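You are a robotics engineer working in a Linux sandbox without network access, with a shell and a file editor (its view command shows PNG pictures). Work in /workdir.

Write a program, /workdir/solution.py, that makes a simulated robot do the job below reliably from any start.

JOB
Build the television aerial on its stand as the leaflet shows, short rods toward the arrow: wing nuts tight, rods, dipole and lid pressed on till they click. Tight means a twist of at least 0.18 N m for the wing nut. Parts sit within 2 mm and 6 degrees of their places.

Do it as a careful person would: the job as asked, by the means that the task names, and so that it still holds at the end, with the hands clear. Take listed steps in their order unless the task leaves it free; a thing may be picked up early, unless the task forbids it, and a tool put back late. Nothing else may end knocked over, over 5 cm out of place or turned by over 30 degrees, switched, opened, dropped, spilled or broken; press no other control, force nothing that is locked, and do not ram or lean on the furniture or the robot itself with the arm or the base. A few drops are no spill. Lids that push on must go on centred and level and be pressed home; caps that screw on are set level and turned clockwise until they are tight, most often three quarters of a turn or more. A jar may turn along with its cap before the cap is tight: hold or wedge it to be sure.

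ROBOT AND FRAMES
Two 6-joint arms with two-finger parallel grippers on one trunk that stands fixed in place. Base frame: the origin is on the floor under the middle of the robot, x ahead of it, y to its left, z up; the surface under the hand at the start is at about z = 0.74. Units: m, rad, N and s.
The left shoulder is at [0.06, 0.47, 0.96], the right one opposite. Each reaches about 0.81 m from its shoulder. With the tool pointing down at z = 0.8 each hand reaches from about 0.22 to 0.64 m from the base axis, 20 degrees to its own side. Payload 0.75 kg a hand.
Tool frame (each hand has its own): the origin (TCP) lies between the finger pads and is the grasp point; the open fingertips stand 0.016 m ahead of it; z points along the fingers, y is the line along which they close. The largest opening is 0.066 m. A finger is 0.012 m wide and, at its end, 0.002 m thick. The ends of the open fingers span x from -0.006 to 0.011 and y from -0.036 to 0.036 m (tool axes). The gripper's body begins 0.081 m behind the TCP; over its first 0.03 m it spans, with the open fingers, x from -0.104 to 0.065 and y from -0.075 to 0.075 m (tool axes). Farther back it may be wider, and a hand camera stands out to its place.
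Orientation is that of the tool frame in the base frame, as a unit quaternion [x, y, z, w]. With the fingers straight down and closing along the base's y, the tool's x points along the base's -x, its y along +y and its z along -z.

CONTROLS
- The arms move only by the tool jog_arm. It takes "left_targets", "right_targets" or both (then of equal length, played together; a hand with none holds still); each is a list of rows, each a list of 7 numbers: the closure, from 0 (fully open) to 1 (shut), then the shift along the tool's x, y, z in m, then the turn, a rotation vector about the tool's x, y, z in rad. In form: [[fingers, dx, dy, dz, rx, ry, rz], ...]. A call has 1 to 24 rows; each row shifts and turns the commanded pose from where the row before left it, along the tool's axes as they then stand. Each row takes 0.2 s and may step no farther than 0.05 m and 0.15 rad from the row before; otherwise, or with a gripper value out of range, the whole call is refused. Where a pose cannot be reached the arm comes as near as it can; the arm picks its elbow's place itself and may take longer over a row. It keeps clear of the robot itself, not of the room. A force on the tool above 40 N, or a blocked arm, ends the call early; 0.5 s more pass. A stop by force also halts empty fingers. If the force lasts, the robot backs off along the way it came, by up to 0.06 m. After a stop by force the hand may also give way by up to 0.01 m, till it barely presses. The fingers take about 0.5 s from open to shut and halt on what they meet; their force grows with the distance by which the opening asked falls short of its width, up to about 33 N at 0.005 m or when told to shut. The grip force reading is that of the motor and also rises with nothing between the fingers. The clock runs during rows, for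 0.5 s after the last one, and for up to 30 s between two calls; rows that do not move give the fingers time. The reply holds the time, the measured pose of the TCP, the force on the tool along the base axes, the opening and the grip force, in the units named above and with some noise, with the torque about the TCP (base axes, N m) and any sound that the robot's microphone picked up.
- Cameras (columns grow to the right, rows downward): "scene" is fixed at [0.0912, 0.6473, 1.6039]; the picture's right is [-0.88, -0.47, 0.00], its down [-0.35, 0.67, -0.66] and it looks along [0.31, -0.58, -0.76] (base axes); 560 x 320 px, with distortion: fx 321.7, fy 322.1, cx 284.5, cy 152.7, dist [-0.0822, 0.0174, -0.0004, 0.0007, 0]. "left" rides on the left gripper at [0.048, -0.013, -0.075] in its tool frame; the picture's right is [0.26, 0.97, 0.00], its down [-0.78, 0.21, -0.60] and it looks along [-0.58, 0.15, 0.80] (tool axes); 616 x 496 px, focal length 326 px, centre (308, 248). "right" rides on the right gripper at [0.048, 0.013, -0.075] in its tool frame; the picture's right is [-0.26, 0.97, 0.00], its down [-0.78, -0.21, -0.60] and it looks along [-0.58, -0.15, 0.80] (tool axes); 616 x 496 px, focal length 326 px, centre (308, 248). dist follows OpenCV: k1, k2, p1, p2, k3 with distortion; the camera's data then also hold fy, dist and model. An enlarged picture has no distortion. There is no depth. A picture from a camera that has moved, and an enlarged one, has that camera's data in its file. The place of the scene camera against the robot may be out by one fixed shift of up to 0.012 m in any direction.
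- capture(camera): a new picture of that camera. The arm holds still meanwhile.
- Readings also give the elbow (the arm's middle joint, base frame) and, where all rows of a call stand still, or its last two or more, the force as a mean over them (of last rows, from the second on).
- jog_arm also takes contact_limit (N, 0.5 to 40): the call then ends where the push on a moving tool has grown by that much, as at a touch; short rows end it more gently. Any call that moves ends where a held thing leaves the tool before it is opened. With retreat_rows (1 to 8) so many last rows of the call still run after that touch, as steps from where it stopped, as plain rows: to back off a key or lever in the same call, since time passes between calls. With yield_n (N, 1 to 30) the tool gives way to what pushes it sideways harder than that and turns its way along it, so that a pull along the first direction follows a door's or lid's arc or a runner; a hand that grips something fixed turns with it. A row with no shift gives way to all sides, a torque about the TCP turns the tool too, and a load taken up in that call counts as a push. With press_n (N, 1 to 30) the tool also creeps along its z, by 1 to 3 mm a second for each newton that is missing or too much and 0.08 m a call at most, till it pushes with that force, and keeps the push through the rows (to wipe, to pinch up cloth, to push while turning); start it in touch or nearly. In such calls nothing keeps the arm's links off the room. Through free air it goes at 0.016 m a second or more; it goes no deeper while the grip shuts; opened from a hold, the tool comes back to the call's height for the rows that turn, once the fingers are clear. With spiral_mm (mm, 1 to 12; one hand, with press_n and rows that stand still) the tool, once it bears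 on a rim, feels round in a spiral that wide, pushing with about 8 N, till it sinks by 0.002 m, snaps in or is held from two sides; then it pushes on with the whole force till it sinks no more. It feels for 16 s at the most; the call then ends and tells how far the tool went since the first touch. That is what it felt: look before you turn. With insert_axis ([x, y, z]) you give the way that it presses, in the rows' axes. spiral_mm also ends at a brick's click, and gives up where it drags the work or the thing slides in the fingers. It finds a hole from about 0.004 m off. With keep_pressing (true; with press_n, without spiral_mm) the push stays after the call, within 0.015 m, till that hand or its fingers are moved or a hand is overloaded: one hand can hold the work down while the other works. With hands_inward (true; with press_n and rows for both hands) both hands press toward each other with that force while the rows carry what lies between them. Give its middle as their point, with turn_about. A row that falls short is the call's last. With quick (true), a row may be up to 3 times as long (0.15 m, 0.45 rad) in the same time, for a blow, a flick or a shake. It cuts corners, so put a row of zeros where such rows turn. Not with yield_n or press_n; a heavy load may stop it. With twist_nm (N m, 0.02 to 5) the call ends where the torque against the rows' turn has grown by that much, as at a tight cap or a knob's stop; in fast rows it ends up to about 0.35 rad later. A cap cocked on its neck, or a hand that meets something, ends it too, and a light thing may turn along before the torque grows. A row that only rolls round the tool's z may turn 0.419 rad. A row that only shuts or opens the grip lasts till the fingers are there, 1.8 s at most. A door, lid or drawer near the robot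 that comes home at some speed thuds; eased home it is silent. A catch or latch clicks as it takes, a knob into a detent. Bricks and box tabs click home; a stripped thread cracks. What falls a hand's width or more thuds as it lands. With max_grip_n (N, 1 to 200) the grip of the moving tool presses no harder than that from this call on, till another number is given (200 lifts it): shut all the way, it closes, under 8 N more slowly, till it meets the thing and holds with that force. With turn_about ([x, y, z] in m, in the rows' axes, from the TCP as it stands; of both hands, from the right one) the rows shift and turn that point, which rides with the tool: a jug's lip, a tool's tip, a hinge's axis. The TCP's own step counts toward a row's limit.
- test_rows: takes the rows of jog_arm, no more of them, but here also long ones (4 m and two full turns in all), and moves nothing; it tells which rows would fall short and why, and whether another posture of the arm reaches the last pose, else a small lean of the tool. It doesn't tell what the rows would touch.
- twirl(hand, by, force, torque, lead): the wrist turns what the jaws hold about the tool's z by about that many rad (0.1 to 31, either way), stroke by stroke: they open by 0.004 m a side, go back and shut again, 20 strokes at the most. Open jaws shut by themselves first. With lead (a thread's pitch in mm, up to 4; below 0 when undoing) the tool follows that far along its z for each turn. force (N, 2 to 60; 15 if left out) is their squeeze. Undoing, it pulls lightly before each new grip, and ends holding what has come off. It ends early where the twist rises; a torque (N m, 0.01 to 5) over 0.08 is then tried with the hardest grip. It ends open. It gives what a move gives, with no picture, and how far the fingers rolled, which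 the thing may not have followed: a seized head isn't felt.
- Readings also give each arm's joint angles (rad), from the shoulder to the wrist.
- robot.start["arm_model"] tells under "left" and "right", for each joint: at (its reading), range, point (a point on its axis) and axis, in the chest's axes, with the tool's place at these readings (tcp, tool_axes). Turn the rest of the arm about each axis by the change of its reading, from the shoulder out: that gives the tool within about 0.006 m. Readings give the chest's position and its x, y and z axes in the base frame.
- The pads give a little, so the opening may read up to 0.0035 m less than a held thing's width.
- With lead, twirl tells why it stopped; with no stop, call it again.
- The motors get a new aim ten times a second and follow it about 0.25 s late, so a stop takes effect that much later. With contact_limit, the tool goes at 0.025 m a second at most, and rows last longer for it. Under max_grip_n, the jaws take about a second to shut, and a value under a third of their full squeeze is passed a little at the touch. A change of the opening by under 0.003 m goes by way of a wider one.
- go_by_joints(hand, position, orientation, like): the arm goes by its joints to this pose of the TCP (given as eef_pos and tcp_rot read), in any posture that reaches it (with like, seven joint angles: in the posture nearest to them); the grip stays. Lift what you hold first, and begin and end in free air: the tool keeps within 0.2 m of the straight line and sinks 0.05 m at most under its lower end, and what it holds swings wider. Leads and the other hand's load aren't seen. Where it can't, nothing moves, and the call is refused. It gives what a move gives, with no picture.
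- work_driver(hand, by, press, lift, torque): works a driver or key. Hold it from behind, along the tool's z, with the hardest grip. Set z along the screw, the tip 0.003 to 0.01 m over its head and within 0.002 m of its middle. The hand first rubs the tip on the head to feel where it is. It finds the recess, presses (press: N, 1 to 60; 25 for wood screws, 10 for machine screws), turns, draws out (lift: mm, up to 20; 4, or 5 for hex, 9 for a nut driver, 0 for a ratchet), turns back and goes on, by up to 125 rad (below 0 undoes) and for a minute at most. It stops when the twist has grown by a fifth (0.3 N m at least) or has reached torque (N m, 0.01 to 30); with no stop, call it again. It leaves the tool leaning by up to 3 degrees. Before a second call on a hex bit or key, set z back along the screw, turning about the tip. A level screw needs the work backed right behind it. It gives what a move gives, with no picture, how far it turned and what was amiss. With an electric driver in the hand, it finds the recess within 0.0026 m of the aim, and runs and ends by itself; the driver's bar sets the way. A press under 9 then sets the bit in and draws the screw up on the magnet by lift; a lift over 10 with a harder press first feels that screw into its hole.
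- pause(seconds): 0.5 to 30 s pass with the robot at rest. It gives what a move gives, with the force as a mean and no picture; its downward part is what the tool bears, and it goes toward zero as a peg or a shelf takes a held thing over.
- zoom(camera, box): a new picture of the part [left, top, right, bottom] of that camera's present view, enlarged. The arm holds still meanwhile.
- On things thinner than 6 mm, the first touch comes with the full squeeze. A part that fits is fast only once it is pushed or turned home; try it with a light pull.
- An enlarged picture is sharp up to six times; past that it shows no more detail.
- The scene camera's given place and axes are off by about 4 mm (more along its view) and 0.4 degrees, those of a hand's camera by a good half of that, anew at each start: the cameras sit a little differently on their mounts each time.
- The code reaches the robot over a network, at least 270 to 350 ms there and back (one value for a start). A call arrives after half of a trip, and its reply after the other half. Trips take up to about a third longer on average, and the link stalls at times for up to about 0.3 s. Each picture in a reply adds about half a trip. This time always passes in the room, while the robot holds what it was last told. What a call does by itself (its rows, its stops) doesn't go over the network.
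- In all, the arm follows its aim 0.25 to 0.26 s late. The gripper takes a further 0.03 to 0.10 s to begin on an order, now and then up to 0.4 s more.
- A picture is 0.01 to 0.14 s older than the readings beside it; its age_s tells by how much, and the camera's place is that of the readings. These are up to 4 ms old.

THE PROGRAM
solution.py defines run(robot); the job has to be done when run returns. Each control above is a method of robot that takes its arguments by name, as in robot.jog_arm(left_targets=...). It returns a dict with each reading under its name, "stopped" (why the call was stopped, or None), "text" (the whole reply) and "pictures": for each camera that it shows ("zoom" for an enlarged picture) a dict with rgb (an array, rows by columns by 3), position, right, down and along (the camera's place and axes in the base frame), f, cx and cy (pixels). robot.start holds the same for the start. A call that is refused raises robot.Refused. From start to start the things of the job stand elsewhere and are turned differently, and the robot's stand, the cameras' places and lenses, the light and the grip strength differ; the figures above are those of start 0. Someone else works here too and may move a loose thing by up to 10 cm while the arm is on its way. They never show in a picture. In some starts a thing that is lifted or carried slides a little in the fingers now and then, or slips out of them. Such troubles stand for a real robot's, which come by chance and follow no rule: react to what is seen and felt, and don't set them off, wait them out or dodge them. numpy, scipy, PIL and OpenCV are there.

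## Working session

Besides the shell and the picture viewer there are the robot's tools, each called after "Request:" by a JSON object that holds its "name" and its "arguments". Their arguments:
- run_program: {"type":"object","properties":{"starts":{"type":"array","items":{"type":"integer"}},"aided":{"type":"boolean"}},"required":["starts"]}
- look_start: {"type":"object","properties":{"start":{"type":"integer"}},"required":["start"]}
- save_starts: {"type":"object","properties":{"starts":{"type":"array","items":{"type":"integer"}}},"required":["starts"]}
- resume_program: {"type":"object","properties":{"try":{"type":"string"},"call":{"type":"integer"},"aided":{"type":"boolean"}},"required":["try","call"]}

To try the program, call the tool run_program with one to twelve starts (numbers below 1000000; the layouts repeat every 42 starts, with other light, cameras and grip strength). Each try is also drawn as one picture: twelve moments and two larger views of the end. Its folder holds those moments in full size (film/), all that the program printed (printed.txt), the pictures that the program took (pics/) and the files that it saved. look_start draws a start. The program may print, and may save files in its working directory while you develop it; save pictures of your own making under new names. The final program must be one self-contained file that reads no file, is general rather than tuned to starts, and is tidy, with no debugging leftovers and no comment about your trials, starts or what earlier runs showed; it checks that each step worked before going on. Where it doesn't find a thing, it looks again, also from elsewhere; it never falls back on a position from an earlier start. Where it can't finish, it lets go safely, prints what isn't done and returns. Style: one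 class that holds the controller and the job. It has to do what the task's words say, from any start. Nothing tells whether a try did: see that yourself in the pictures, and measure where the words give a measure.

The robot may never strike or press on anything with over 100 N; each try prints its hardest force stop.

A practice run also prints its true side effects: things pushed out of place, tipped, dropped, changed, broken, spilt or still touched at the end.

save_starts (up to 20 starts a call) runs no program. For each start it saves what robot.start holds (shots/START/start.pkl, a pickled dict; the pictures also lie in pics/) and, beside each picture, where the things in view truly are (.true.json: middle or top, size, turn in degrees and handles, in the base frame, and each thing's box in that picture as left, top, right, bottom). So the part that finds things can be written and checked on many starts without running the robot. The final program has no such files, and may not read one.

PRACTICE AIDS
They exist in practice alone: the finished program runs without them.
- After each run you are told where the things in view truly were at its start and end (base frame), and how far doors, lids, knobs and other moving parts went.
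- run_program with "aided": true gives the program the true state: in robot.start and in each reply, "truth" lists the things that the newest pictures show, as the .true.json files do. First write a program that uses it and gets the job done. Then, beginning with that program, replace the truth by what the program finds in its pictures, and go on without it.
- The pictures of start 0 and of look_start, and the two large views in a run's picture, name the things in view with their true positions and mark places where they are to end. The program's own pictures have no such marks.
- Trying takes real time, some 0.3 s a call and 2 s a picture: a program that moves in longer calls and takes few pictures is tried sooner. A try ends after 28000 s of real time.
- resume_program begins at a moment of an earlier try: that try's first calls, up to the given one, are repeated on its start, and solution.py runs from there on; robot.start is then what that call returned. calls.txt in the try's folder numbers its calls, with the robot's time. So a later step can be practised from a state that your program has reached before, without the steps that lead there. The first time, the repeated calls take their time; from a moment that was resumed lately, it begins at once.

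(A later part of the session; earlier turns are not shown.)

```bash
cd /workdir; cat src/i_job.py | head -420
```

```text
    # ---- taking and setting down
    def look(self, hand, names, **slacks):
        """Takes a picture and fits the named parts in it. Returns those that were found."""
        view = self.picture(hand)
        return [name for name in names if self.locate(view, name, slacks.get(name))]

    def neighbours(self, point, reach, without=()):
        """The parts within reach of a point, the nearest first."""
        gaps = {name: distance(SHAPES[kind], move(inv(T), point[None]), reach) for name, (kind, T) in self.layout().items() if name not in without}
        return sorted((name for name in gaps if gaps[name] < reach), key=gaps.get)

    def widest(self, T, least, points):
        """The widest opening of the fingers that leaves them room at T."""
        return next((width for width in (OPENING, 0.05, 0.036) if width > least and hand_room(T, width, points) > 0.006), least)

    def holds(self, hand):
        return self.width(hand) > 0.004

    def take(self, name, way):
        """Picks a part up, unless it turns out to lie otherwise than was thought."""
        hand, planned = way.hand, self.pose(name)
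        self.park(OTHER[hand])
        goal = lambda back=0.0: backed(self.pose(name) @ way.G, back)
        self.travel(hand, self.joints_for(hand, goal(0.048)), self.widest(goal(0.048), way.opening, self.obstacles(self.layout())))
        self.loosen(name, spread(1, 1, 0.5, 1, 1, 2))
        others = self.neighbours(planned[:3, 3], 0.07, [name])[:3]
        if name not in self.look(hand, [name] + others, **{name: spread(8, 8, 4, 8, 8, 8)}):
            return self.forget(name)
        self.ground(name)
        change = offset(planned, self.pose(name))
        log('take', name, hand, 'change', mm(change), 'opening', round(way.opening, 3), 'lean', round(lean(goal()) / DEG))  # dev
        if (norm(change[3:]) > 15 * DEG or self.joints_for(hand, goal(), -0.02) is None
                or fingertips_low(goal(), way.opening) < max(lowest(SHAPES[self.nodes[name].kind], self.pose(name)), TABLE) - 0.0015
                or hand_room(goal(), way.opening, self.obstacles(self.layout(), name)) < -0.0005):
            return
        self.glide(hand, goal(0.018), closure=1 - way.opening / OPENING)
        self.loosen(name, spread(0.5, 0.5, 0.2, 0.5, 0.5, 1))
        if not self.look(hand, [name], **{name: spread(4, 4, 2, 4, 4, 4)}):
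            self.forget(name)
            raise RuntimeError(f'the {name} is not to be seen from close by')
        self.glide(hand, goal(0.008))
        self.settle(hand, goal(0.008), 0.0015)
        self.glide(hand, goal())
        log('   grasp error', mm(offset(goal(), self.pose(hand))))  # dev
        self.set_fingers(hand, 0)
        state(self, hand, 'gripped')  # dev
        self.attach(name, hand)
        self.loosen(name, spread(0.8, 0.8, 0.8, 3, 3, 3))
        self.squeeze(hand, name, way)
        self.grip[hand] = way.grip
        if not -0.005 < self.width(hand) - way.grip.width < 0.0025:
            self.let_go(hand, way.opening)
            self.forget(name)
            way.grip.cost += 1
            raise RuntimeError(f'the fingers have missed the {name}')
        self.glide(hand, lifted(self.pose(hand), 0.008))
        self.check_hold(hand)

    def squeeze(self, hand, name, way):
        """Takes in that the jaws have turned and centred the part."""
        node = self.nodes[name]
        line = node.T[:3, :3] @ way.grip.G[:3, 1]
        node.T = turned(node.T, np.cross(line, [0, 1, 0]), PAD)
        node.T[1, 3] -= move(node.T @ way.grip.G, PAD)[1]

    def let_go(self, hand, width, parent=None):
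        """Opens the fingers that far and draws them back."""
        name = self.load(hand)
        self.relax(hand)
        self.attach(name, parent)
        self.loosen(name, spread(1, 1, 1.5, 2, 2, 2))
        self.set_fingers(hand, min(width, OPENING))
        self.glide(hand, backed(self.pose(hand), 0.04))

    def check_hold(self, hand):
        if not self.holds(hand):
            raise RuntimeError(f'the {self.load(hand)} has slipped out')

    def sight(self, hand, others, slack):
        """Takes a picture of the held part and of the parts it goes on. True if it shows the first of those."""
        view, name = self.picture(hand), self.load(hand)
        if name and not (self.locate(view, name, slack) or self.locate(view, name, spread(10, 10, 10, 12, 25, 12))):
            raise RuntimeError(f'the {name} is not to be seen in the fingers')
        if others and not self.match(view, others[0]) and self.foresight(view, self.pose(hand), others) < 0.001:
            self.loosen('stand', 4 * SLIDING)
        return view if [other for other in others if self.locate(view, other)][:1] == others[:1] else None

    def foresight(self, view, T, others):
        """How far the place below the fingers would be left in doubt by a view like this one with the tool at T."""
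        hand, layout, below = view.hand, self.layout(), shift(*move(T, PAD)[:2], self.pose(others[0])[2, 3])
        eye, H = inv(T @ self.nodes[hand + ' camera'].T), np.diag(1 / spread(3, 3, 3, 1, 1, 1) ** 2)
        places = {name: eye @ (T @ self.nodes[name].T if name == self.load(hand) else U) for name, (_, U) in layout.items()}
        for name in others:
            shape, C = SHAPES[layout[name][0]], places[name]
            bodies = view.fingers + [(SHAPES[layout[other][0]], U) for other, U in places.items() if other != name]
            s = samples(view, shape, C, overlapping(view, shape, C, bodies), 110)
            if len(s.p) >= 10:
                J = image_edges(view, C, s)[2] @ adjoint(inv(below) @ layout[name][1])
                H += J.T @ (J * (0.2 * s.w)[:, None])
        return math.sqrt(np.diag(np.linalg.inv(H))[:2].max())

    def vantages(self, hand, T, others):
        """Poses of the tool near T from which to look past the held part at those below, the best first."""
        if not others:
            return [T]
        if self.load(hand) == 'boom':
            return [T @ shift(y=y) for y in (0.03, -0.03, 0) if self.joints_for(hand, T @ shift(y=y), 0.02) is not None]
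        view, points, options = self.view_of(hand, self.robot.start['pictures'][hand]), self.surroundings(hand), []
        for x, y, z in itertools.product((0, 0.03, -0.03), (0, 0.03, -0.03), (0, 0.025)):
            U = shift(*rz(heading(T @ frame(DOWN))) @ [x, y, z]) @ T
            q = self.joints_for(hand, U, 0.02)
            if q is not None and (not (x or y or z) or self.clearance(hand, q, points) > 0.008):
                options.append((self.foresight(view, U, others) + 0.006 * norm([x, y, z]), U))
        log('   vantages', [(round(c * 1e3, 2), (1e3 * (U - T)[:3, 3]).round().tolist()) for c, U in sorted(options, key=lambda o: o[0])[:4]], 'plain', round(options[0][0] * 1e3, 2))  # dev
        return [U for _, U in sorted(options, key=lambda option: option[0])[:3]]

    def hover(self, hand, goal, heights, others):
        """Brings a held part over its goal, looking on the way down, and from the side if it hides what lies below."""
        name, heights, seen = self.load(hand), [h for h in heights if self.joints_for(hand, goal(h), 0.02) is not None], False
        if not heights:
            raise RuntimeError(f'the place for the {name} is out of reach')
        for T in self.vantages(hand, goal(heights[0]), others):
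            self.travel(hand, self.joints_for(hand, T))
            self.check_hold(hand)
            seen = self.sight(hand, others, spread(6, 6, 6, 8, 8, 8)) or seen
            log('   doubt', others and mm(self.doubt(name, others[0])))  # dev
            if not others or (seen and name != 'boom' and self.doubt(name, others[0])[:2].max() < 0.0008):
                break
        if not seen:
            self.shifted = True
            raise RuntimeError(f'the {others[0]} is not where it was')
        if norm((goal(heights[0]) - self.pose(hand))[:3, 3]) > 0.012:
            self.travel(hand, self.joints_for(hand, goal(heights[0])))
        for height in heights[1:]:
            self.glide(hand, goal(height))
            self.check_hold(hand)
            self.sight(hand, others, spread(3, 3, 3, 5, 5, 5))

    def set_down(self, hand):
        """Sets the held part down on its stage, or on the best free place."""
        name, stage = self.load(hand), self.stage
        kind, now = self.nodes[name].kind, self.obstacles(self.layout(), name)
        self.stage, self.mountable = None, False
        if stage is None:
            step = next(step for step in self.steps[len(self.mounted):] if step.kind == kind)
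            seatings = self.seatings(step, self.pose(step.on), now) if step is self.steps[len(self.mounted)] else []
            stage = self.staging(kind, hand, inv(self.nodes[name].T), self.grip[hand].width, now, now, seatings)
        if stage is None:
            raise RuntimeError(f'there is no free place for the {name}')
        def goal(height):
            return lifted(stage.T, height) @ inv(self.nodes[name].T)
        self.hover(hand, goal, (0.015,), [])
        self.glide(hand, goal(0.004))
        self.glide(hand, goal(-0.002), 0.003)
        self.let_go(hand, self.grip[hand].width + 0.008)
        self.transfers += 1
        if tilt(inv(stage.T) @ stage.lands) > 0.05 or tilt(stage.lands) > 0.1:
            self.forget(name)
        else:
            self.nodes[name].T = frame(rz(heading(self.pose(name))), (*self.pose(name)[:2, 3], stage.lands[2, 3]))

    # ---- screwing
    def stroke(self, hand, middle, end, width, **options):
        """Sets the fingers and then rolls them about their middle to that angle. Returns why that was stopped, if it was.

        Only open fingers are brought back on their line: what holds others off it would fling them the other way."""
        start = offset(middle, self.pose(hand))[5]
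        path = self.through(hand, [rolled(middle, a) for a in np.linspace(start, end, int(abs(end - start) / 0.4) + 2)], np.inf)
        aims = [self.aim[hand]] + self.aims_along(hand, path[1:], None if self.width(hand) > CLEAR - 0.005 else path[0])
        return self.jog(hand, aims, 1 - width / OPENING, quick=True, **options)

    def twist(self, hand):
        """The torque with which the wrist turns clockwise."""
        return -float(self.pose(hand)[:3, 2] @ self.reply[hand + '_ft_torque'])

    def find_nut(self, view, name, step):
        """Looks for a nut on its stud. Returns how far it is above its seat, or None."""
        seat, fits, doubt = lifted(step.seats[0], -step.thread), [], spread(0.8, 0.8, 2.5, 1, 1, 12)
        for height, yaw in itertools.product((0.001, 0.0045), np.arange(6) * np.pi / 6):
            T = seat @ frame(rz(yaw), (0, 0, height))
            self.add(name, step.on, T, doubt)
            fits.append((self.match(view, name, tries=0), T))
        found, T = max(fits, key=lambda item: item[0].score if item[0] else 0)
        self.add(name, step.on, T, doubt)
        return offset(seat, self.nodes[name].T)[2] if found and self.locate(view, name, tries=0) else None

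    def spin(self, hand, name, middle):
        """Turns a nut by its wings, half a turn a stroke. True if it has become tight."""
        angle = lambda: offset(middle, self.pose(hand))[5]
        astray = lambda: norm(offset(rolled(middle, angle()), self.pose(hand))[:2])
        self.stroke(hand, middle, wrap(heading(inv(middle) @ self.pose(name) @ frame(DOWN)), np.pi), CLEAR)
        for k in range(22):
            if angle() > STROKE / 2 - 0.3:
                self.stroke(hand, middle, angle() - STROKE, CLEAR)
                state(self, hand, f'   back off {mm(offset(rolled(middle, angle()), self.pose(hand)))}')  # dev
            stopped = self.stroke(hand, middle, STROKE / 2, DRIVE, twist_nm=0.25)
            state(self, hand, f'stroke {k} twist {self.twist(hand):.2f} off {mm(offset(rolled(middle, angle()), self.pose(hand)))}')  # dev
            while stopped and 'torque' in stopped and angle() < STROKE / 2 + 0.1 and astray() < 0.006:
                self.stroke(hand, middle, angle() + 0.11, CLENCH)
                state(self, hand, f'tighten twist {self.twist(hand):.2f} at {angle():.2f} off {mm(offset(rolled(middle, angle()), self.pose(hand)))}')  # dev
                if self.twist(hand) > 0.4:
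                    return True
            if astray() > 0.007:
                break
        return False

    def screw(self, name, step):
        """Screws a nut that sits on its stud down till it is tight. False if it has come off."""
        seat, tight = lambda: (self.pose(step.on) @ lifted(step.seats[0], -step.thread))[:3, 3], False
        others = self.fixture(step, seat())
        way = min(filter(None, (turning_way(hand, seat(), self.obstacles(self.layout(), name)) for hand in HANDS)), key=lambda way: way.cost)
        hand, planned = way.hand, seat()
        log('SCREW', name, hand, 'cost', round(way.cost, 1), 'room', round(way.room * 1e3, 1), 'lean', round(lean(way.T) / DEG))  # dev
        middle = lambda: shift(*(seat() - planned)) @ way.T
        goal = lambda back=0.0: backed(rolled(middle(), 0), back)
        self.park(OTHER[hand])
        for _ in range(5):
            self.travel(hand, self.joints_for(hand, goal(0.03)), CLEAR)
            self.loosen('stand', 3 * SLIDING)
            view = self.sight(hand, others, None)
            if view is None:
                self.shifted = True
                raise RuntimeError(f'the {step.on} is not where it was')
            height = self.find_nut(view, name, step)
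            log('NUT', name, height and round(height * 1e3, 1), tight); show_truth(self, hand, 'nut', 'stand')  # dev
            if height is None or (tight and height < 0.0025):
                return height is not None
            self.glide(hand, goal(0.012))
            self.look(hand, others + [name])
            self.glide(hand, goal(0.003))
            self.settle(hand, goal(0.003), 0.001)
            self.glide(hand, goal())
            tight = self.spin(hand, name, middle())
            self.relax(hand)
            self.set_fingers(hand, CLEAR)
            self.glide(hand, backed(self.pose(hand), 0.03))
        raise RuntimeError(f'the {name} does not get tight')

    # ---- mounting
    def fixture(self, step, point):
        """The parts by which the place of a step is told."""
        near = [name for name in self.neighbours(point, 0.05) if name in self.mounted or name == 'stand']
        return [step.on] + [name for name in near if name != step.on][:3]

    def lower(self, hand, goal, height, first):
        """Lowers a held part step by step until it bears on something, or is below its seat.

        Near a touch the shoulder does it: whether that sticks or slips, the part stays on its line."""
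        stalls = 0
        while stalls < 3 and height() > -0.005:
            before = height()
            if 0.005 < before < first - 0.006:
                self.glide(hand, goal(max(before - 0.009, 0.002)))
            else:
                self.ease(hand, goal(min(before - 0.003, max(first - 0.002, before - 0.005))), [1, 3, 4, 5])
            state(self, hand, f'lower {mm(offset(goal(0) @ self.nodes[self.load(hand)].T, self.pose(self.load(hand))))}')  # dev
            stalls = stalls + 1 if before - height() < 0.001 else 0
            if self.bearing(hand) > 7 or self.clicked:
                return

    def press(self, hand):
        """Presses down harder and harder until there is a click."""
        for _ in range(8):
            if self.clicked or self.bearing(hand) > 24:
                return
            self.push(hand, 4)
            state(self, hand, 'push')  # dev

    def insert(self, hand, step, seat, others):
        """Brings a part that hovers over its seat down on it. Where it is blocked, it tries the places round about.

        A nut drops so little that it is first set beside the hole, to feel how high the stud is."""
        name, tip = self.load(hand), self.tip(hand)
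        height = lambda: offset(self.pose(step.on) @ seat, self.pose(name))[2]
        level = lambda: move(forward(hand, self.q[hand]), tip)[2]
        beside = [0.005 * (inv(self.pose(step.on) @ seat) @ self.pose(hand))[:2, 1]] if step.thread else []
        rim, self.clicked = None, False
        for k, aside in enumerate(beside + list(PECKS)):
            goal = lambda z: self.pose(step.on) @ seat @ shift(*aside, z) @ inv(self.nodes[name].T)
            self.settle(hand, goal(step.first + 0.005), 0.001 if beside and not k else 0.0005)
            self.lower(hand, goal, height, step.first)
            if step.clicks and (k or height() < step.first - 0.003):
                self.press(hand)
            log('PECK', name, aside * 1e3, mm(offset(self.pose(step.on) @ seat, self.pose(name))), self.clicked, rim and round((rim - level()) * 1e3, 1)); show_truth(self, hand, step.kind, above=0.8)  # dev
            rim = rim or level()
            if self.clicked or (rim - level() > 0.0022 if step.thread else height() < (0.001 if step.clicks else min(step.first / 2, 0.0055))):
                return
            if abs(height() - step.first) < 0.005 and not step.clicks:
                D = self.relative(name, step.on)[0]
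                self.tie(name, step.on, lifted(D, step.first - height()), spread(1e3, 1e3, 0.5 if step.thread else 1.5, 1e3, 1e3, 1e3))
            self.relax(hand)
            self.glide(hand, lifted(self.pose(hand), step.first + 0.008 - min(height(), step.first)))
            self.check_hold(hand)
            self.glide(hand, self.pose(step.on) @ seat @ shift(z=step.first + 0.006) @ inv(self.nodes[name].T))
            self.loosen('stand', SLIDING / 2)
            self.loosen(name, spread(0.3, 0.3, 0.3, 1, 1, 0.5))
            self.sight(hand, others, spread(3, 3, 3, 5, 5, 5))
        raise RuntimeError(f'the {name} does not go on')

    def mount(self, hand, step):
        """Puts the held part on its seat and lets go of it."""
        name, width = self.load(hand), self.grip[hand].width
        others, points = self.fixture(step, (self.pose(step.on) @ step.seats[0])[:3, 3]), self.obstacles(self.layout(), name)
        cost, seat = seat_option(hand, inv(self.nodes[name].T), width, step, self.pose(step.on), points)
        log('mount', name, hand, 'cost', round(cost, 1), others)  # dev
        if cost == np.inf:
            cost, seat = seat_option(hand, self.grip[hand].G, width, step, self.pose(step.on), points)
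        def goal(height):
            return lifted(self.pose(step.on) @ seat, height) @ inv(self.nodes[name].T)
        self.loosen('stand', SLIDING)
        self.hover(hand, goal, step.first + np.array([0.025, 0.007]), others)
        log('   doubt', mm(self.doubt(name, step.on)), 'lean', round(lean(self.pose(hand)) / DEG), 'room', hand_room(goal(0), width, self.obstacles(self.layout(), name)), 'in hand', mm(offset(inv(self.grip[hand].G), self.nodes[name].T)))  # dev
        self.checkpoint('hover ' + name)  # dev
        self.mountable = False
        if self.joints_for(hand, goal(0), -0.02) is None or hand_room(goal(0), width, self.obstacles(self.layout(), name)) < -0.004:
            raise RuntimeError(f'the {name} sits badly in the fingers')
        self.insert(hand, step, seat, others)
        self.placed = Rec(name=name, hand=hand, seat=seat, clicked=self.clicked)
        self.let_go(hand, width + 0.008, step.on)
        self.checkpoint('set ' + name)  # dev

    def seated(self, placed, step):
        """Looks whether a part that was let go sits on its seat."""
        hand, name = placed.hand, placed.name
        others = self.fixture(step, (self.pose(step.on) @ placed.seat)[:3, 3])
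        self.set_fingers(hand, self.widest(self.pose(hand), self.grip[hand].width + 0.008, self.obstacles(self.layout())))
        self.add(name, step.on, placed.seat, spread(1, 1, 2, 2, 2, 2))
        self.loosen('stand', 2 * SLIDING)
        found = self.look(hand, others + [name], **{name: spread(4, 4, 6, 6, 6, 6)})
        off = offset(placed.seat, self.nodes[name].T)
        log('PLACED', name, name in found, mm(off), placed.clicked); show_truth(self, hand, step.kind, above=0.8)  # dev
        return placed.clicked or (name in found and norm(off[:2]) < 0.003 and off[2] < 0.005 and norm(off[3:]) < 6 * DEG)

    def secure(self, step):
        """Finishes the step whose part was let go on its seat, or notes that the part has come off."""
        placed = self.placed
        done = self.screw(placed.name, step) if step.thread else self.seated(placed, step)
        self.placed = None
        if not done:
            self.forget(placed.name)
            raise RuntimeError(f'the {placed.name} has not stayed on its seat')
        if not step.thread:
            self.tie(placed.name, step.on, placed.seat, spread(0.4, 0.4, 0.4, 0.7, 0.7, 0.7))
        self.mounted.append(placed.name)
        self.checkpoint('done ' + placed.name)  # dev

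    # ---- the job
    def fetch(self, step):
        """Takes up a part for a step, or one that has to be moved first."""
        name, way = self.best_way(step)
        if way is None:
            self.forget(name)
            raise RuntimeError(f'there is no way to take the {name}')
        log('WAY', name, way.hand, round(way.cost, 1), 'staged' if way.stage else 'direct', way.skew)  # dev
        for other in self.layout() if way.stage is None else ():
            aside = other not in self.mounted + ['stand', name] and self.cleared.count(other) < 3 and self.clearing(other, name)
            if aside:
                name, way = other, aside
                self.cleared.append(other)
                log('CLEARING', name, way.hand, way.skew)  # dev
                break
        self.stage, self.mountable = way.stage, way.stage is None
        self.take(name, way)

    def advance(self, step):
        """Takes the next action toward a step."""
        hand = next(filter(self.load, HANDS), None)
        if hand and not self.holds(hand):
            self.forget(self.load(hand))
        elif self.shifted:
            self.find_stand()
        elif hand and self.mountable:
            self.mount(hand, step)
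        elif hand:
            self.set_down(hand)
        elif self.placed:
            self.secure(step)
        elif self.lost_at is not None or not self.loose(step.kind):
            self.seek(step.kind)
        else:
            self.fetch(step)

    def withdraw(self):
        """Takes each hand straight up from whatever it may touch."""
        for hand in HANDS:
            if self.clearance(hand, self.q[hand], self.surroundings(hand)) < 0.01:
                self.relax(hand)
                for goal in (lifted(self.pose(hand), 0.025), backed(self.pose(hand), 0.025)):
                    if self.joints_for(hand, goal) is not None:
                        self.glide(hand, goal)
                        break

    def attempt(self, action, *arguments):
        """Does an action; after a setback the hands draw back. True if it went well."""
        try:
            action(*arguments)
            return True
        except Exception as setback:
            log('SETBACK', repr(setback), '' if type(setback) is RuntimeError else traceback.format_exc())  # dev
            if action != self.withdraw:
                self.attempt(self.withdraw)
            return False

    def complete(self, step):
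        """Keeps at a step until it is done, or has gone wrong too often."""
        count, setbacks, self.transfers = len(self.mounted), 0, 0
        for _ in range(60):
            setbacks += not self.attempt(self.advance, step)
            if len(self.mounted) > count or setbacks > 3:
                break
        return len(self.mounted) > count

    def prepare(self):
        """Finds the parts. Of the two nuts on the clamp, the one that is nearer to the robot's middle comes first."""
        self.seek()
        if not self.loose('stand'):
            raise RuntimeError('the stand is not to be found')
        boom = self.pose('stand') @ self.steps[0].seats[0]
        self.steps[2:4] = sorted(self.steps[2:4], key=lambda step: abs((boom @ step.seats[0])[1, 3]))
```

```bash
cd /workdir; sed -n 420,440p src/i_job.py; cat src/h_move.py src/h_seek.py
```

```text
        self.steps[2:4] = sorted(self.steps[2:4], key=lambda step: abs((boom @ step.seats[0])[1, 3]))

    def retire(self, hand):
        """Sets down what the hand still holds and takes it clear of the work."""
        if self.load(hand) and self.holds(hand):
            self.set_down(hand)
        self.park(hand)

    def build(self):
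        """Does the steps in their order, and tells what is left undone."""
        if any(self.attempt(self.prepare) for _ in range(3)):
            all(map(self.complete, self.steps))
        for hand in HANDS:
            any(self.attempt(self.retire, hand) for _ in range(3))
        left = [step.kind for step in self.steps[len(self.mounted):]]
        print('not done: ' + ', '.join(left) if left else 'the aerial is built')

    # ---- travelling
    def tool_at(self, hand, q):
        """Where the tool truly is when the joints read q."""
        arm = shift(*-SHOULDER[hand]) @ forward(hand, q + self.joint_errors(hand, q)[0])
        return self.nodes[hand + ' base'].T @ arm @ self.nodes[hand + ' wrist'].T @ self.nodes[hand].T

    def load(self, hand):
        return next((name for name, node in self.nodes.items() if node.kind and node.parent == hand), None)

    def surroundings(self, hand):
        """Points on all that a travelling hand has to keep clear of."""
        other = links(OTHER[hand], self.q[OTHER[hand]])[0][[2, 4, 5], :3, 3]
        arm = (np.linspace(other[:-1], other[1:], 12).reshape(-1, 1, 3) + 0.07 * np.vstack([np.eye(3), -np.eye(3)])).reshape(-1, 3)
        return np.vstack([self.obstacles(self.layout(), self.load(hand)), move(self.pose('mat'), EASEL), arm])

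    def clearance(self, hand, q, points):
        """The room around the hand, its load and the forearm at the joint readings q; 0.03 at the most."""
        T, load, width = self.tool_at(hand, q), self.load(hand), max(self.width(hand), OPENING * (1 - self.closure[hand]))
        bodies = [(BODY, T)] + [(FINGERS[s], T @ shift(y=s * width / 2)) for s in (-1, 1)]
        if load:
            bodies.append((SHAPES[self.nodes[load].kind], T @ self.nodes[load].T))
        rooms = [arm_room(hand, q, points), 0.03]
        for shape, U in bodies:
            corners = move(U, shape.corners)
            near = points[((points > corners.min(0) - 0.03) & (points < corners.max(0) + 0.03)).all(1)]
            rooms += [distance(shape, move(inv(U), near)), corners[:, 2].min() - TABLE]
        return min(rooms)

    def above(self, hand, T, height):
        """Joint readings for the pose T raised to a height, and drawn in toward the shoulder as far as need be."""
        inward = unit(np.append(SHOULDER[hand][:2] - T[:2, 3], 0))
        for k in range(9):
            q = self.joints_for(hand, shift(*(0.02 * k * inward + max(height - T[2, 3], 0) * UP)) @ T, 0.02)
            if q is not None and q[2] > 0.6:
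                return q
        return None

    def routes(self, hand, end):
        """Ways through the joints' space to the readings end, the shortest first."""
        S, E = self.pose(hand), self.tool_at(hand, end)
        yield [end]
        for height in (0.85, 0.9, 0.95, 1.0, 1.06):
            for out, back in ((0, 0), (0.05, 0), (0, 0.05), (0.05, 0.05)):
                first, last = backed(S, out), backed(E, back)
                stops = [self.joints_for(hand, first), self.above(hand, first, height), self.above(hand, last, height), self.joints_for(hand, last)]
                yield [q for q in stops if q is not None] + [end]
            near = [self.above(hand, frame(T[:3, :3], SHOULDER[hand] + (T[:3, 3] - SHOULDER[hand]) * [0.8, 0.8, 1]), height) for T in (S, E)]
            yield [q for q in (self.above(hand, S, height), *near, self.above(hand, E, height)) if q is not None] + [end]

    def travel(self, hand, end, width=None):
        """Takes the hand through free air to the joint readings end, by a route with room to spare."""
        if end is None:
            raise RuntimeError('the place is out of reach')
        if width is not None:
            self.closure[hand] = 1 - width / OPENING
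        points, load, best = self.surroundings(hand), self.load(hand), None
        span = np.abs(SHAPES[self.nodes[load].kind].corners).max() if load else 0
        ends = [self.clearance(hand, q, points) for q in (self.q[hand], end)]
        for stops in self.routes(hand, end):
            path, gone, last = [], [0.0], self.q[hand]
            for stop in stops:
                turns = np.abs(stop - last)
                sweep = turns @ [0.5, 0.55, 0.4, 0.1, 0.2, 0.03] + span * (turns[0] + turns[3:].sum())
                count = int(np.ceil(max(sweep / 0.045, turns[3:].sum() / 0.22 + turns[:3].sum() / 0.15) - 0.05))
                path += [last + (stop - last) * (k + 1) / count for k in range(count)]
                gone += [gone[-1] + sweep * (k + 1) / count for k in range(count)]
                last = stop if count else last
            spare = 0.0
            for q, s in zip(path, gone[1:]):
                need = min(0.025, ends[0] - 0.002 + 0.12 * s, ends[1] - 0.002 + 0.12 * (gone[-1] - s))
                spare = min(spare, self.clearance(hand, q, points) - need)
                if best and spare <= best.spare:
                    break
            else:
                best = Rec(spare=spare, path=path or [end])
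            if best.spare == 0:
                break
        log('travel', hand, len(best.path), 'spare', round(best.spare * 1e3), (np.array(ends) * 1e3).round())  # dev
        if best.spare < -0.018:
            raise RuntimeError('no free way for the hand')
        if not self.follow(hand, best.path, quick=True):
            raise RuntimeError('the hand was stopped on its way')

    def park(self, hand):
        q = PARKED
        if norm(self.q[hand] - q) > 0.2:
            self.travel(hand, q)

    def lookout(self, hand, point, reach, avoid=()):
        """Joint readings and their cost for a view of a point from about that far above, unlike the views to avoid."""
        options, points = [], self.surroundings(hand)
        for slant, bearing, spin in itertools.product((0, 0.25, 0.5, 0.75), np.arange(8) * np.pi / 4, np.arange(12) * np.pi / 6):
            R = rz(bearing) @ ry(slant) @ rz(spin) @ DOWN
            if slant or not bearing:
                q = inverse(hand, frame(R @ rx(-0.2), point - reach * R[:, 2]) @ inv(self.lens[hand]), 0.1)
                if q is not None and q[2] > 0.7:
                    alike = sum(max(0, 1 - norm(R[:, 2] - d) / 0.5) for d in avoid)
                    options.append((4 * slant ** 2 + 0.15 * norm(q - self.q[hand]) + 0.15 * abs(q[3]) + 3 * alike, q, R[:, 2]))
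        for cost, q, direction in sorted(options, key=lambda o: o[0])[:30]:
            if self.clearance(hand, q, points) > 0.025:
                return Rec(cost=cost, hand=hand, q=q, direction=direction)
        return None

    # ---- finding the parts
    def keep(self, view, number, close=False):
        """Gives a view a frame of its own, so that it stays of use when the hand has moved on."""
        self.add(f'view {number}', view.camera, np.eye(4), np.full(6, 1e-6))
        view.camera, view.close = f'view {number}', close
        self.attach(view.camera, None)
        return view

    def enter(self, name, kind, T):
        """Enters a part that lies about at T."""
        self.add(name, None, T, np.ones(6), kind=kind)
        self.P[self.nodes[name].at, self.nodes[name].at] = lying_doubt(kind, T, 30)

    def forget(self, name):
        self.lost_at = self.pose(name)[:3, 3]
        self.attach(name, None)
        self.nodes[name].kind = None

    def ground(self, name):
        """Takes in that a part lies flat, if its foot is clearly on the mat or clearly beside it."""
        kind, T = self.nodes[name].kind, self.pose(name)
        rest = max(RESTS[kind], key=lambda U: U[2, :3] @ T[2, :3])
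        flat = frame(turn(np.cross(T[:3, :3] @ rest[2, :3], UP)) @ T[:3, :3], T[:3, 3])
        corners = move(inv(self.pose('mat')) @ flat, SHAPES[kind].corners)
        beyond = (np.abs(corners[corners[:, 2] < corners[:, 2].min() + 0.003, :2]) - MAT_SIZE / 2).max(1)
        if rest[2, :3] @ T[2, :3] > 0.95 and (beyond.max() < -0.006 or beyond.min() > 0.006):
            height = (MAT if beyond.max() < 0 else TABLE) - lowest(SHAPES[kind], flat)
            if abs(height) < 0.005:
                D, J = self.relative(name, None)
                A = adjoint(inv(frame(D[:3, :3])))
                H = A.T @ np.diag(1 / spread(1e3, 1e3, 0.6, 0.4, 0.4, 1e3) ** 2) @ A
                self.update(J, H, H @ offset(D, lifted(flat, height)))

    def shown(self, view, points):
        """The share of some points (base frame) that lie in the free area of a view."""
        uv = np.rint(project(view, move(inv(self.pose(view.camera)), points))).astype(int)
        uv = uv[((uv >= 0) & (uv < view.size)).all(1)]
        return view.free[uv[:, 1], uv[:, 0]].sum() / len(points)

    def weigh(self, views, kind, T, seen_in):
        """How far all the views bear out that a part lies at T, as it was seen in one of them."""
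        (first, K), option = self.chain(seen_in.camera), Rec(kind=kind, T=T, evidence=0.0, seen_in=seen_in, views=[], close=False)
        for view in views:
            shown = self.shown(view, move(T, CLOUDS[kind]))
            if shown > 0.3:
                camera, J = self.chain(view.camera)
                C = inv(camera) @ T
                J = adjoint(inv(first) @ T) @ K - adjoint(C) @ J
                found = search(view, TELLING[kind], C, J @ self.P @ J.T + np.diag(spread(2, 2, 3, 3, 3, 2) ** 2), view.blockers, 2)
                value = found.score * likeness(view, kind, found.C) - 0.004 * found.odd if found else 0
                value *= 1 if tilt(T) < 0.5 else 0.9 if tilt(T) < 2 else 0.8
                option.evidence += shown * (value - 0.22) * (2 if view.close else 1)
                option.close |= view.close
                option.views += [view] * (value > 0.25 and view is not seen_in)
        return option

    def spots(self, views, kinds, only=None):
        """Where the views show something like the mark of a missing part of those kinds, first where they agree best."""
        kind = next(filter(self.missing, kinds), None)
        if kind is None:
            return []
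        for view in views:
            view.blockers = self.blockers(view)
            view.free = ~silhouette(view, view.blockers, 4)
        found = [patches(view, self.pose(view.camera), kind, view.free) for view in views]
        for spot in itertools.chain(*found):
            values = [max((other.value for other in others if norm(other.place - spot.place) < 0.02), default=0)
                      for view, others in zip(views, found) if self.shown(view, spot.place[None])]
            spot.kinds, spot.rank = kinds, spot.value + (kind != 'boom') * 3 * sum(values) / (len(values) + 1)
        wanted = [spot for spot in itertools.chain(*found) if only is None or any(spot.view is view for view in only)]
        return sorted(wanted, key=lambda spot: -spot.rank)

    def missing(self, kind):
        names = [kind] if MARKS[kind].count == 1 else [f'{kind} {k + 1}' for k in range(MARKS[kind].count)]
        return [name for name in names if name not in self.nodes or not self.nodes[name].kind]

    def accept(self, option):
        """Enters a part that was found, unless another thing is in its place or it turns out to float or to be sunk."""
        kind, name = option.kind, self.missing(option.kind)[0]
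        if distance(SHAPES[kind], move(inv(option.T), self.obstacles(self.layout()))) < -0.002:
            return False
        self.enter(name, kind, option.T)
        for view in [option.seen_in] + option.views:
            self.locate(view, name, tries=0 if view is option.seen_in else 3)
        log('accepted', name, round(option.evidence, 2), brief(self.pose(name)), len(option.views), 'low', round(lowest(SHAPES[kind], self.pose(name)) * 1e3))  # dev
        if not option.close and not TABLE - 0.007 < lowest(SHAPES[kind], self.pose(name)) < MAT + 0.007:
            self.nodes[name].kind = None
            return False
        self.ground(name)
        return True

    def explain(self, views, spot, kinds):
        """The part of those kinds, and its pose, that accounts best for a spot, and whether that is beyond doubt; or None."""
        view, camera, options = spot.view, self.pose(spot.view.camera), []
        for kind in filter(self.missing, kinds):
            poses = matches(view, camera, kind, guesses(spot, camera, kind, view.free), view.blockers)
            options += [self.weigh(views, kind, T, view) for T in poses]
        log('  spot', (spot.place[:2] * 1e3).round(), view.camera, round(spot.rank, 2), [f'{o.kind} {o.evidence:.2f} t{tilt(o.T) / DEG:.0f}' for o in options])  # dev
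        if not options:
            return None
        best, *rivals = sorted(options, key=lambda option: -option.evidence)
        plain = tilt(best.T) < 0.5 and all(rival.evidence < (0.65 if best.kind == 'boom' else 0.8) * best.evidence for rival in rivals)
        best.sure = best.evidence > (0.55 if best.kind == 'boom' else 0.3) and (plain or best.close)
        return best

    def recognise(self, views, patience, only=None):
        """Enters those of the missing parts that the views show clearly, or only those that catch the eye in some of them.

        Returns the spots that are left to explain, the most promising first."""
        left = []
        for kinds in FAMILIES:
            tried, failures, spots = [], 0, self.spots(views, kinds, only)
            while spots and failures < patience:
                spot = spots.pop(0)
                if sum(norm(other.place - spot.place) < 0.02 for other in tried) < 2:
                    best = self.explain(views, spot, kinds)
                    tried.append(spot)
                    if best and best.sure and self.accept(best):
                        spots = self.spots(views, kinds, only)
                    else:
                        failures += 1
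                        spot.rank += 4 * max(best.evidence, 0) if best else 0
                        left.append(spot)
            left += spots
        return sorted(left, key=lambda spot: -spot.rank)

    def lacking(self):
        return [name for kind in MARKS for name in self.missing(kind)]

    def look_down(self, views, point, reach, hands=None):
        """Adds to the views one of a point from about that far, from a side that it has not been seen from."""
        cameras = [self.pose(view.camera) for view in views]
        avoid = [T[:3, 2] for T in cameras if norm(T[:3, 3] + reach * T[:3, 2] - point) < 0.09]
        for hand in hands or HANDS[::1 if point[1] > 0 else -1]:
            if not self.load(hand):
                self.park(OTHER[hand])
                lookout = self.lookout(hand, point, reach, avoid)
                if lookout:
                    self.travel(hand, lookout.q, OPENING)
                    views.append(self.keep(self.picture(hand), len(views), reach < 0.26))
                    return

    def survey(self, views):
        for hand in HANDS:
            for x, y in SURVEY:
                self.look_down(views, np.array([x, y * SIDE[hand], MAT]), 0.34, [hand])

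    def examine(self, views, spots, count):
        """Takes a close look at the most promising of the spots, until nothing is missing."""
        seen = []
        for spot in spots:
            if len(seen) < count and any(map(self.missing, spot.kinds)) and all(norm(spot.place - place) > 0.05 for place in seen):
                seen.append(spot.place)
                before = len(views)
                for _ in range(2):
                    self.look_down(views, spot.place, 0.2)
                self.recognise(views, 3, views[before:])

    def seek(self, kind=None):
        """Looks for the missing parts: near the place where one was lost, and if that yields none of the kind that is needed,
        all over the table and once more from other sides."""
        views, place, self.lost_at = [], self.lost_at, None
        if place is not None:
            for _ in range(2):
                self.look_down(views, np.append(place[:2], MAT), 0.3)
            self.examine(views, self.recognise(views, 6), 2)
        for _ in range(2):
            if self.lacking() and not (kind and self.loose(kind)):
                self.survey(views)
                if not self.layout():
                    self.find_mat(views)
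                self.dump_views(views)  # dev
                self.examine(views, self.recognise(views, 10), 8)
        if kind and not self.loose(kind):
            raise RuntimeError(f'no {kind} is to be found')

    def find_stand(self):
        """Looks for the stand after it has been pushed out of its place."""
        views, self.shifted = [], False
        self.loosen('stand', spread(25, 25, 0.1, 0.03, 0.03, 6))
        for _ in range(2):
            self.look_down(views, self.pose('stand')[:3, 3], 0.33)
        for view, name in itertools.product(views, ['stand'] + self.mounted[:1]):
            self.locate(view, name, tries=10)

    def find_mat(self, views):
        """Finds the mat as the rectangle of its size that holds the most blue, and lines the views up on its outline."""
        grid = np.stack(np.meshgrid(np.arange(0, 1, 0.005), np.arange(-0.8, 0.9, 0.005), [MAT], indexing='ij'), -1)[:, :, 0]
        votes, counts = np.zeros((2, *grid.shape[:2]), np.float32)
        for view in views:
            uv, free = project(view, move(inv(self.pose(view.camera)), grid)).astype(np.float32), ~silhouette(view, view.fingers, 4)
            votes += cv2.remap((2 * colour_map(view, 'blue') - 1) * free, uv, None, cv2.INTER_NEAREST)
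            counts += cv2.remap(free.astype(np.float32), uv, None, cv2.INTER_NEAREST)
        score = cv2.blur(votes / (counts + 0.1), tuple(int(v) for v in np.rint(MAT_SIZE[::-1] / 0.005)), borderType=cv2.BORDER_CONSTANT)
        self.add('mat', None, shift(*grid[np.unravel_index(score.argmax(), score.shape)]), spread(25, 25, 0.3, 0.03, 0.03, 0.5))
        for view in views:
            C, J = self.relative('mat', view.camera)
            cover, plain = J @ self.P @ J.T + np.diag(MAT_NOISE ** 2), mat_view(view, C)
            found = plain and search(plain, MAT_SHAPE, C, cover, view.fingers)
            if found and found.score > 0.4 and found.odd < 30:
                self.absorb(J, cover, found, MAT_NOISE)
            log('mat', view.camera, found and (round(found.score, 2), round(found.odd)))  # dev
```

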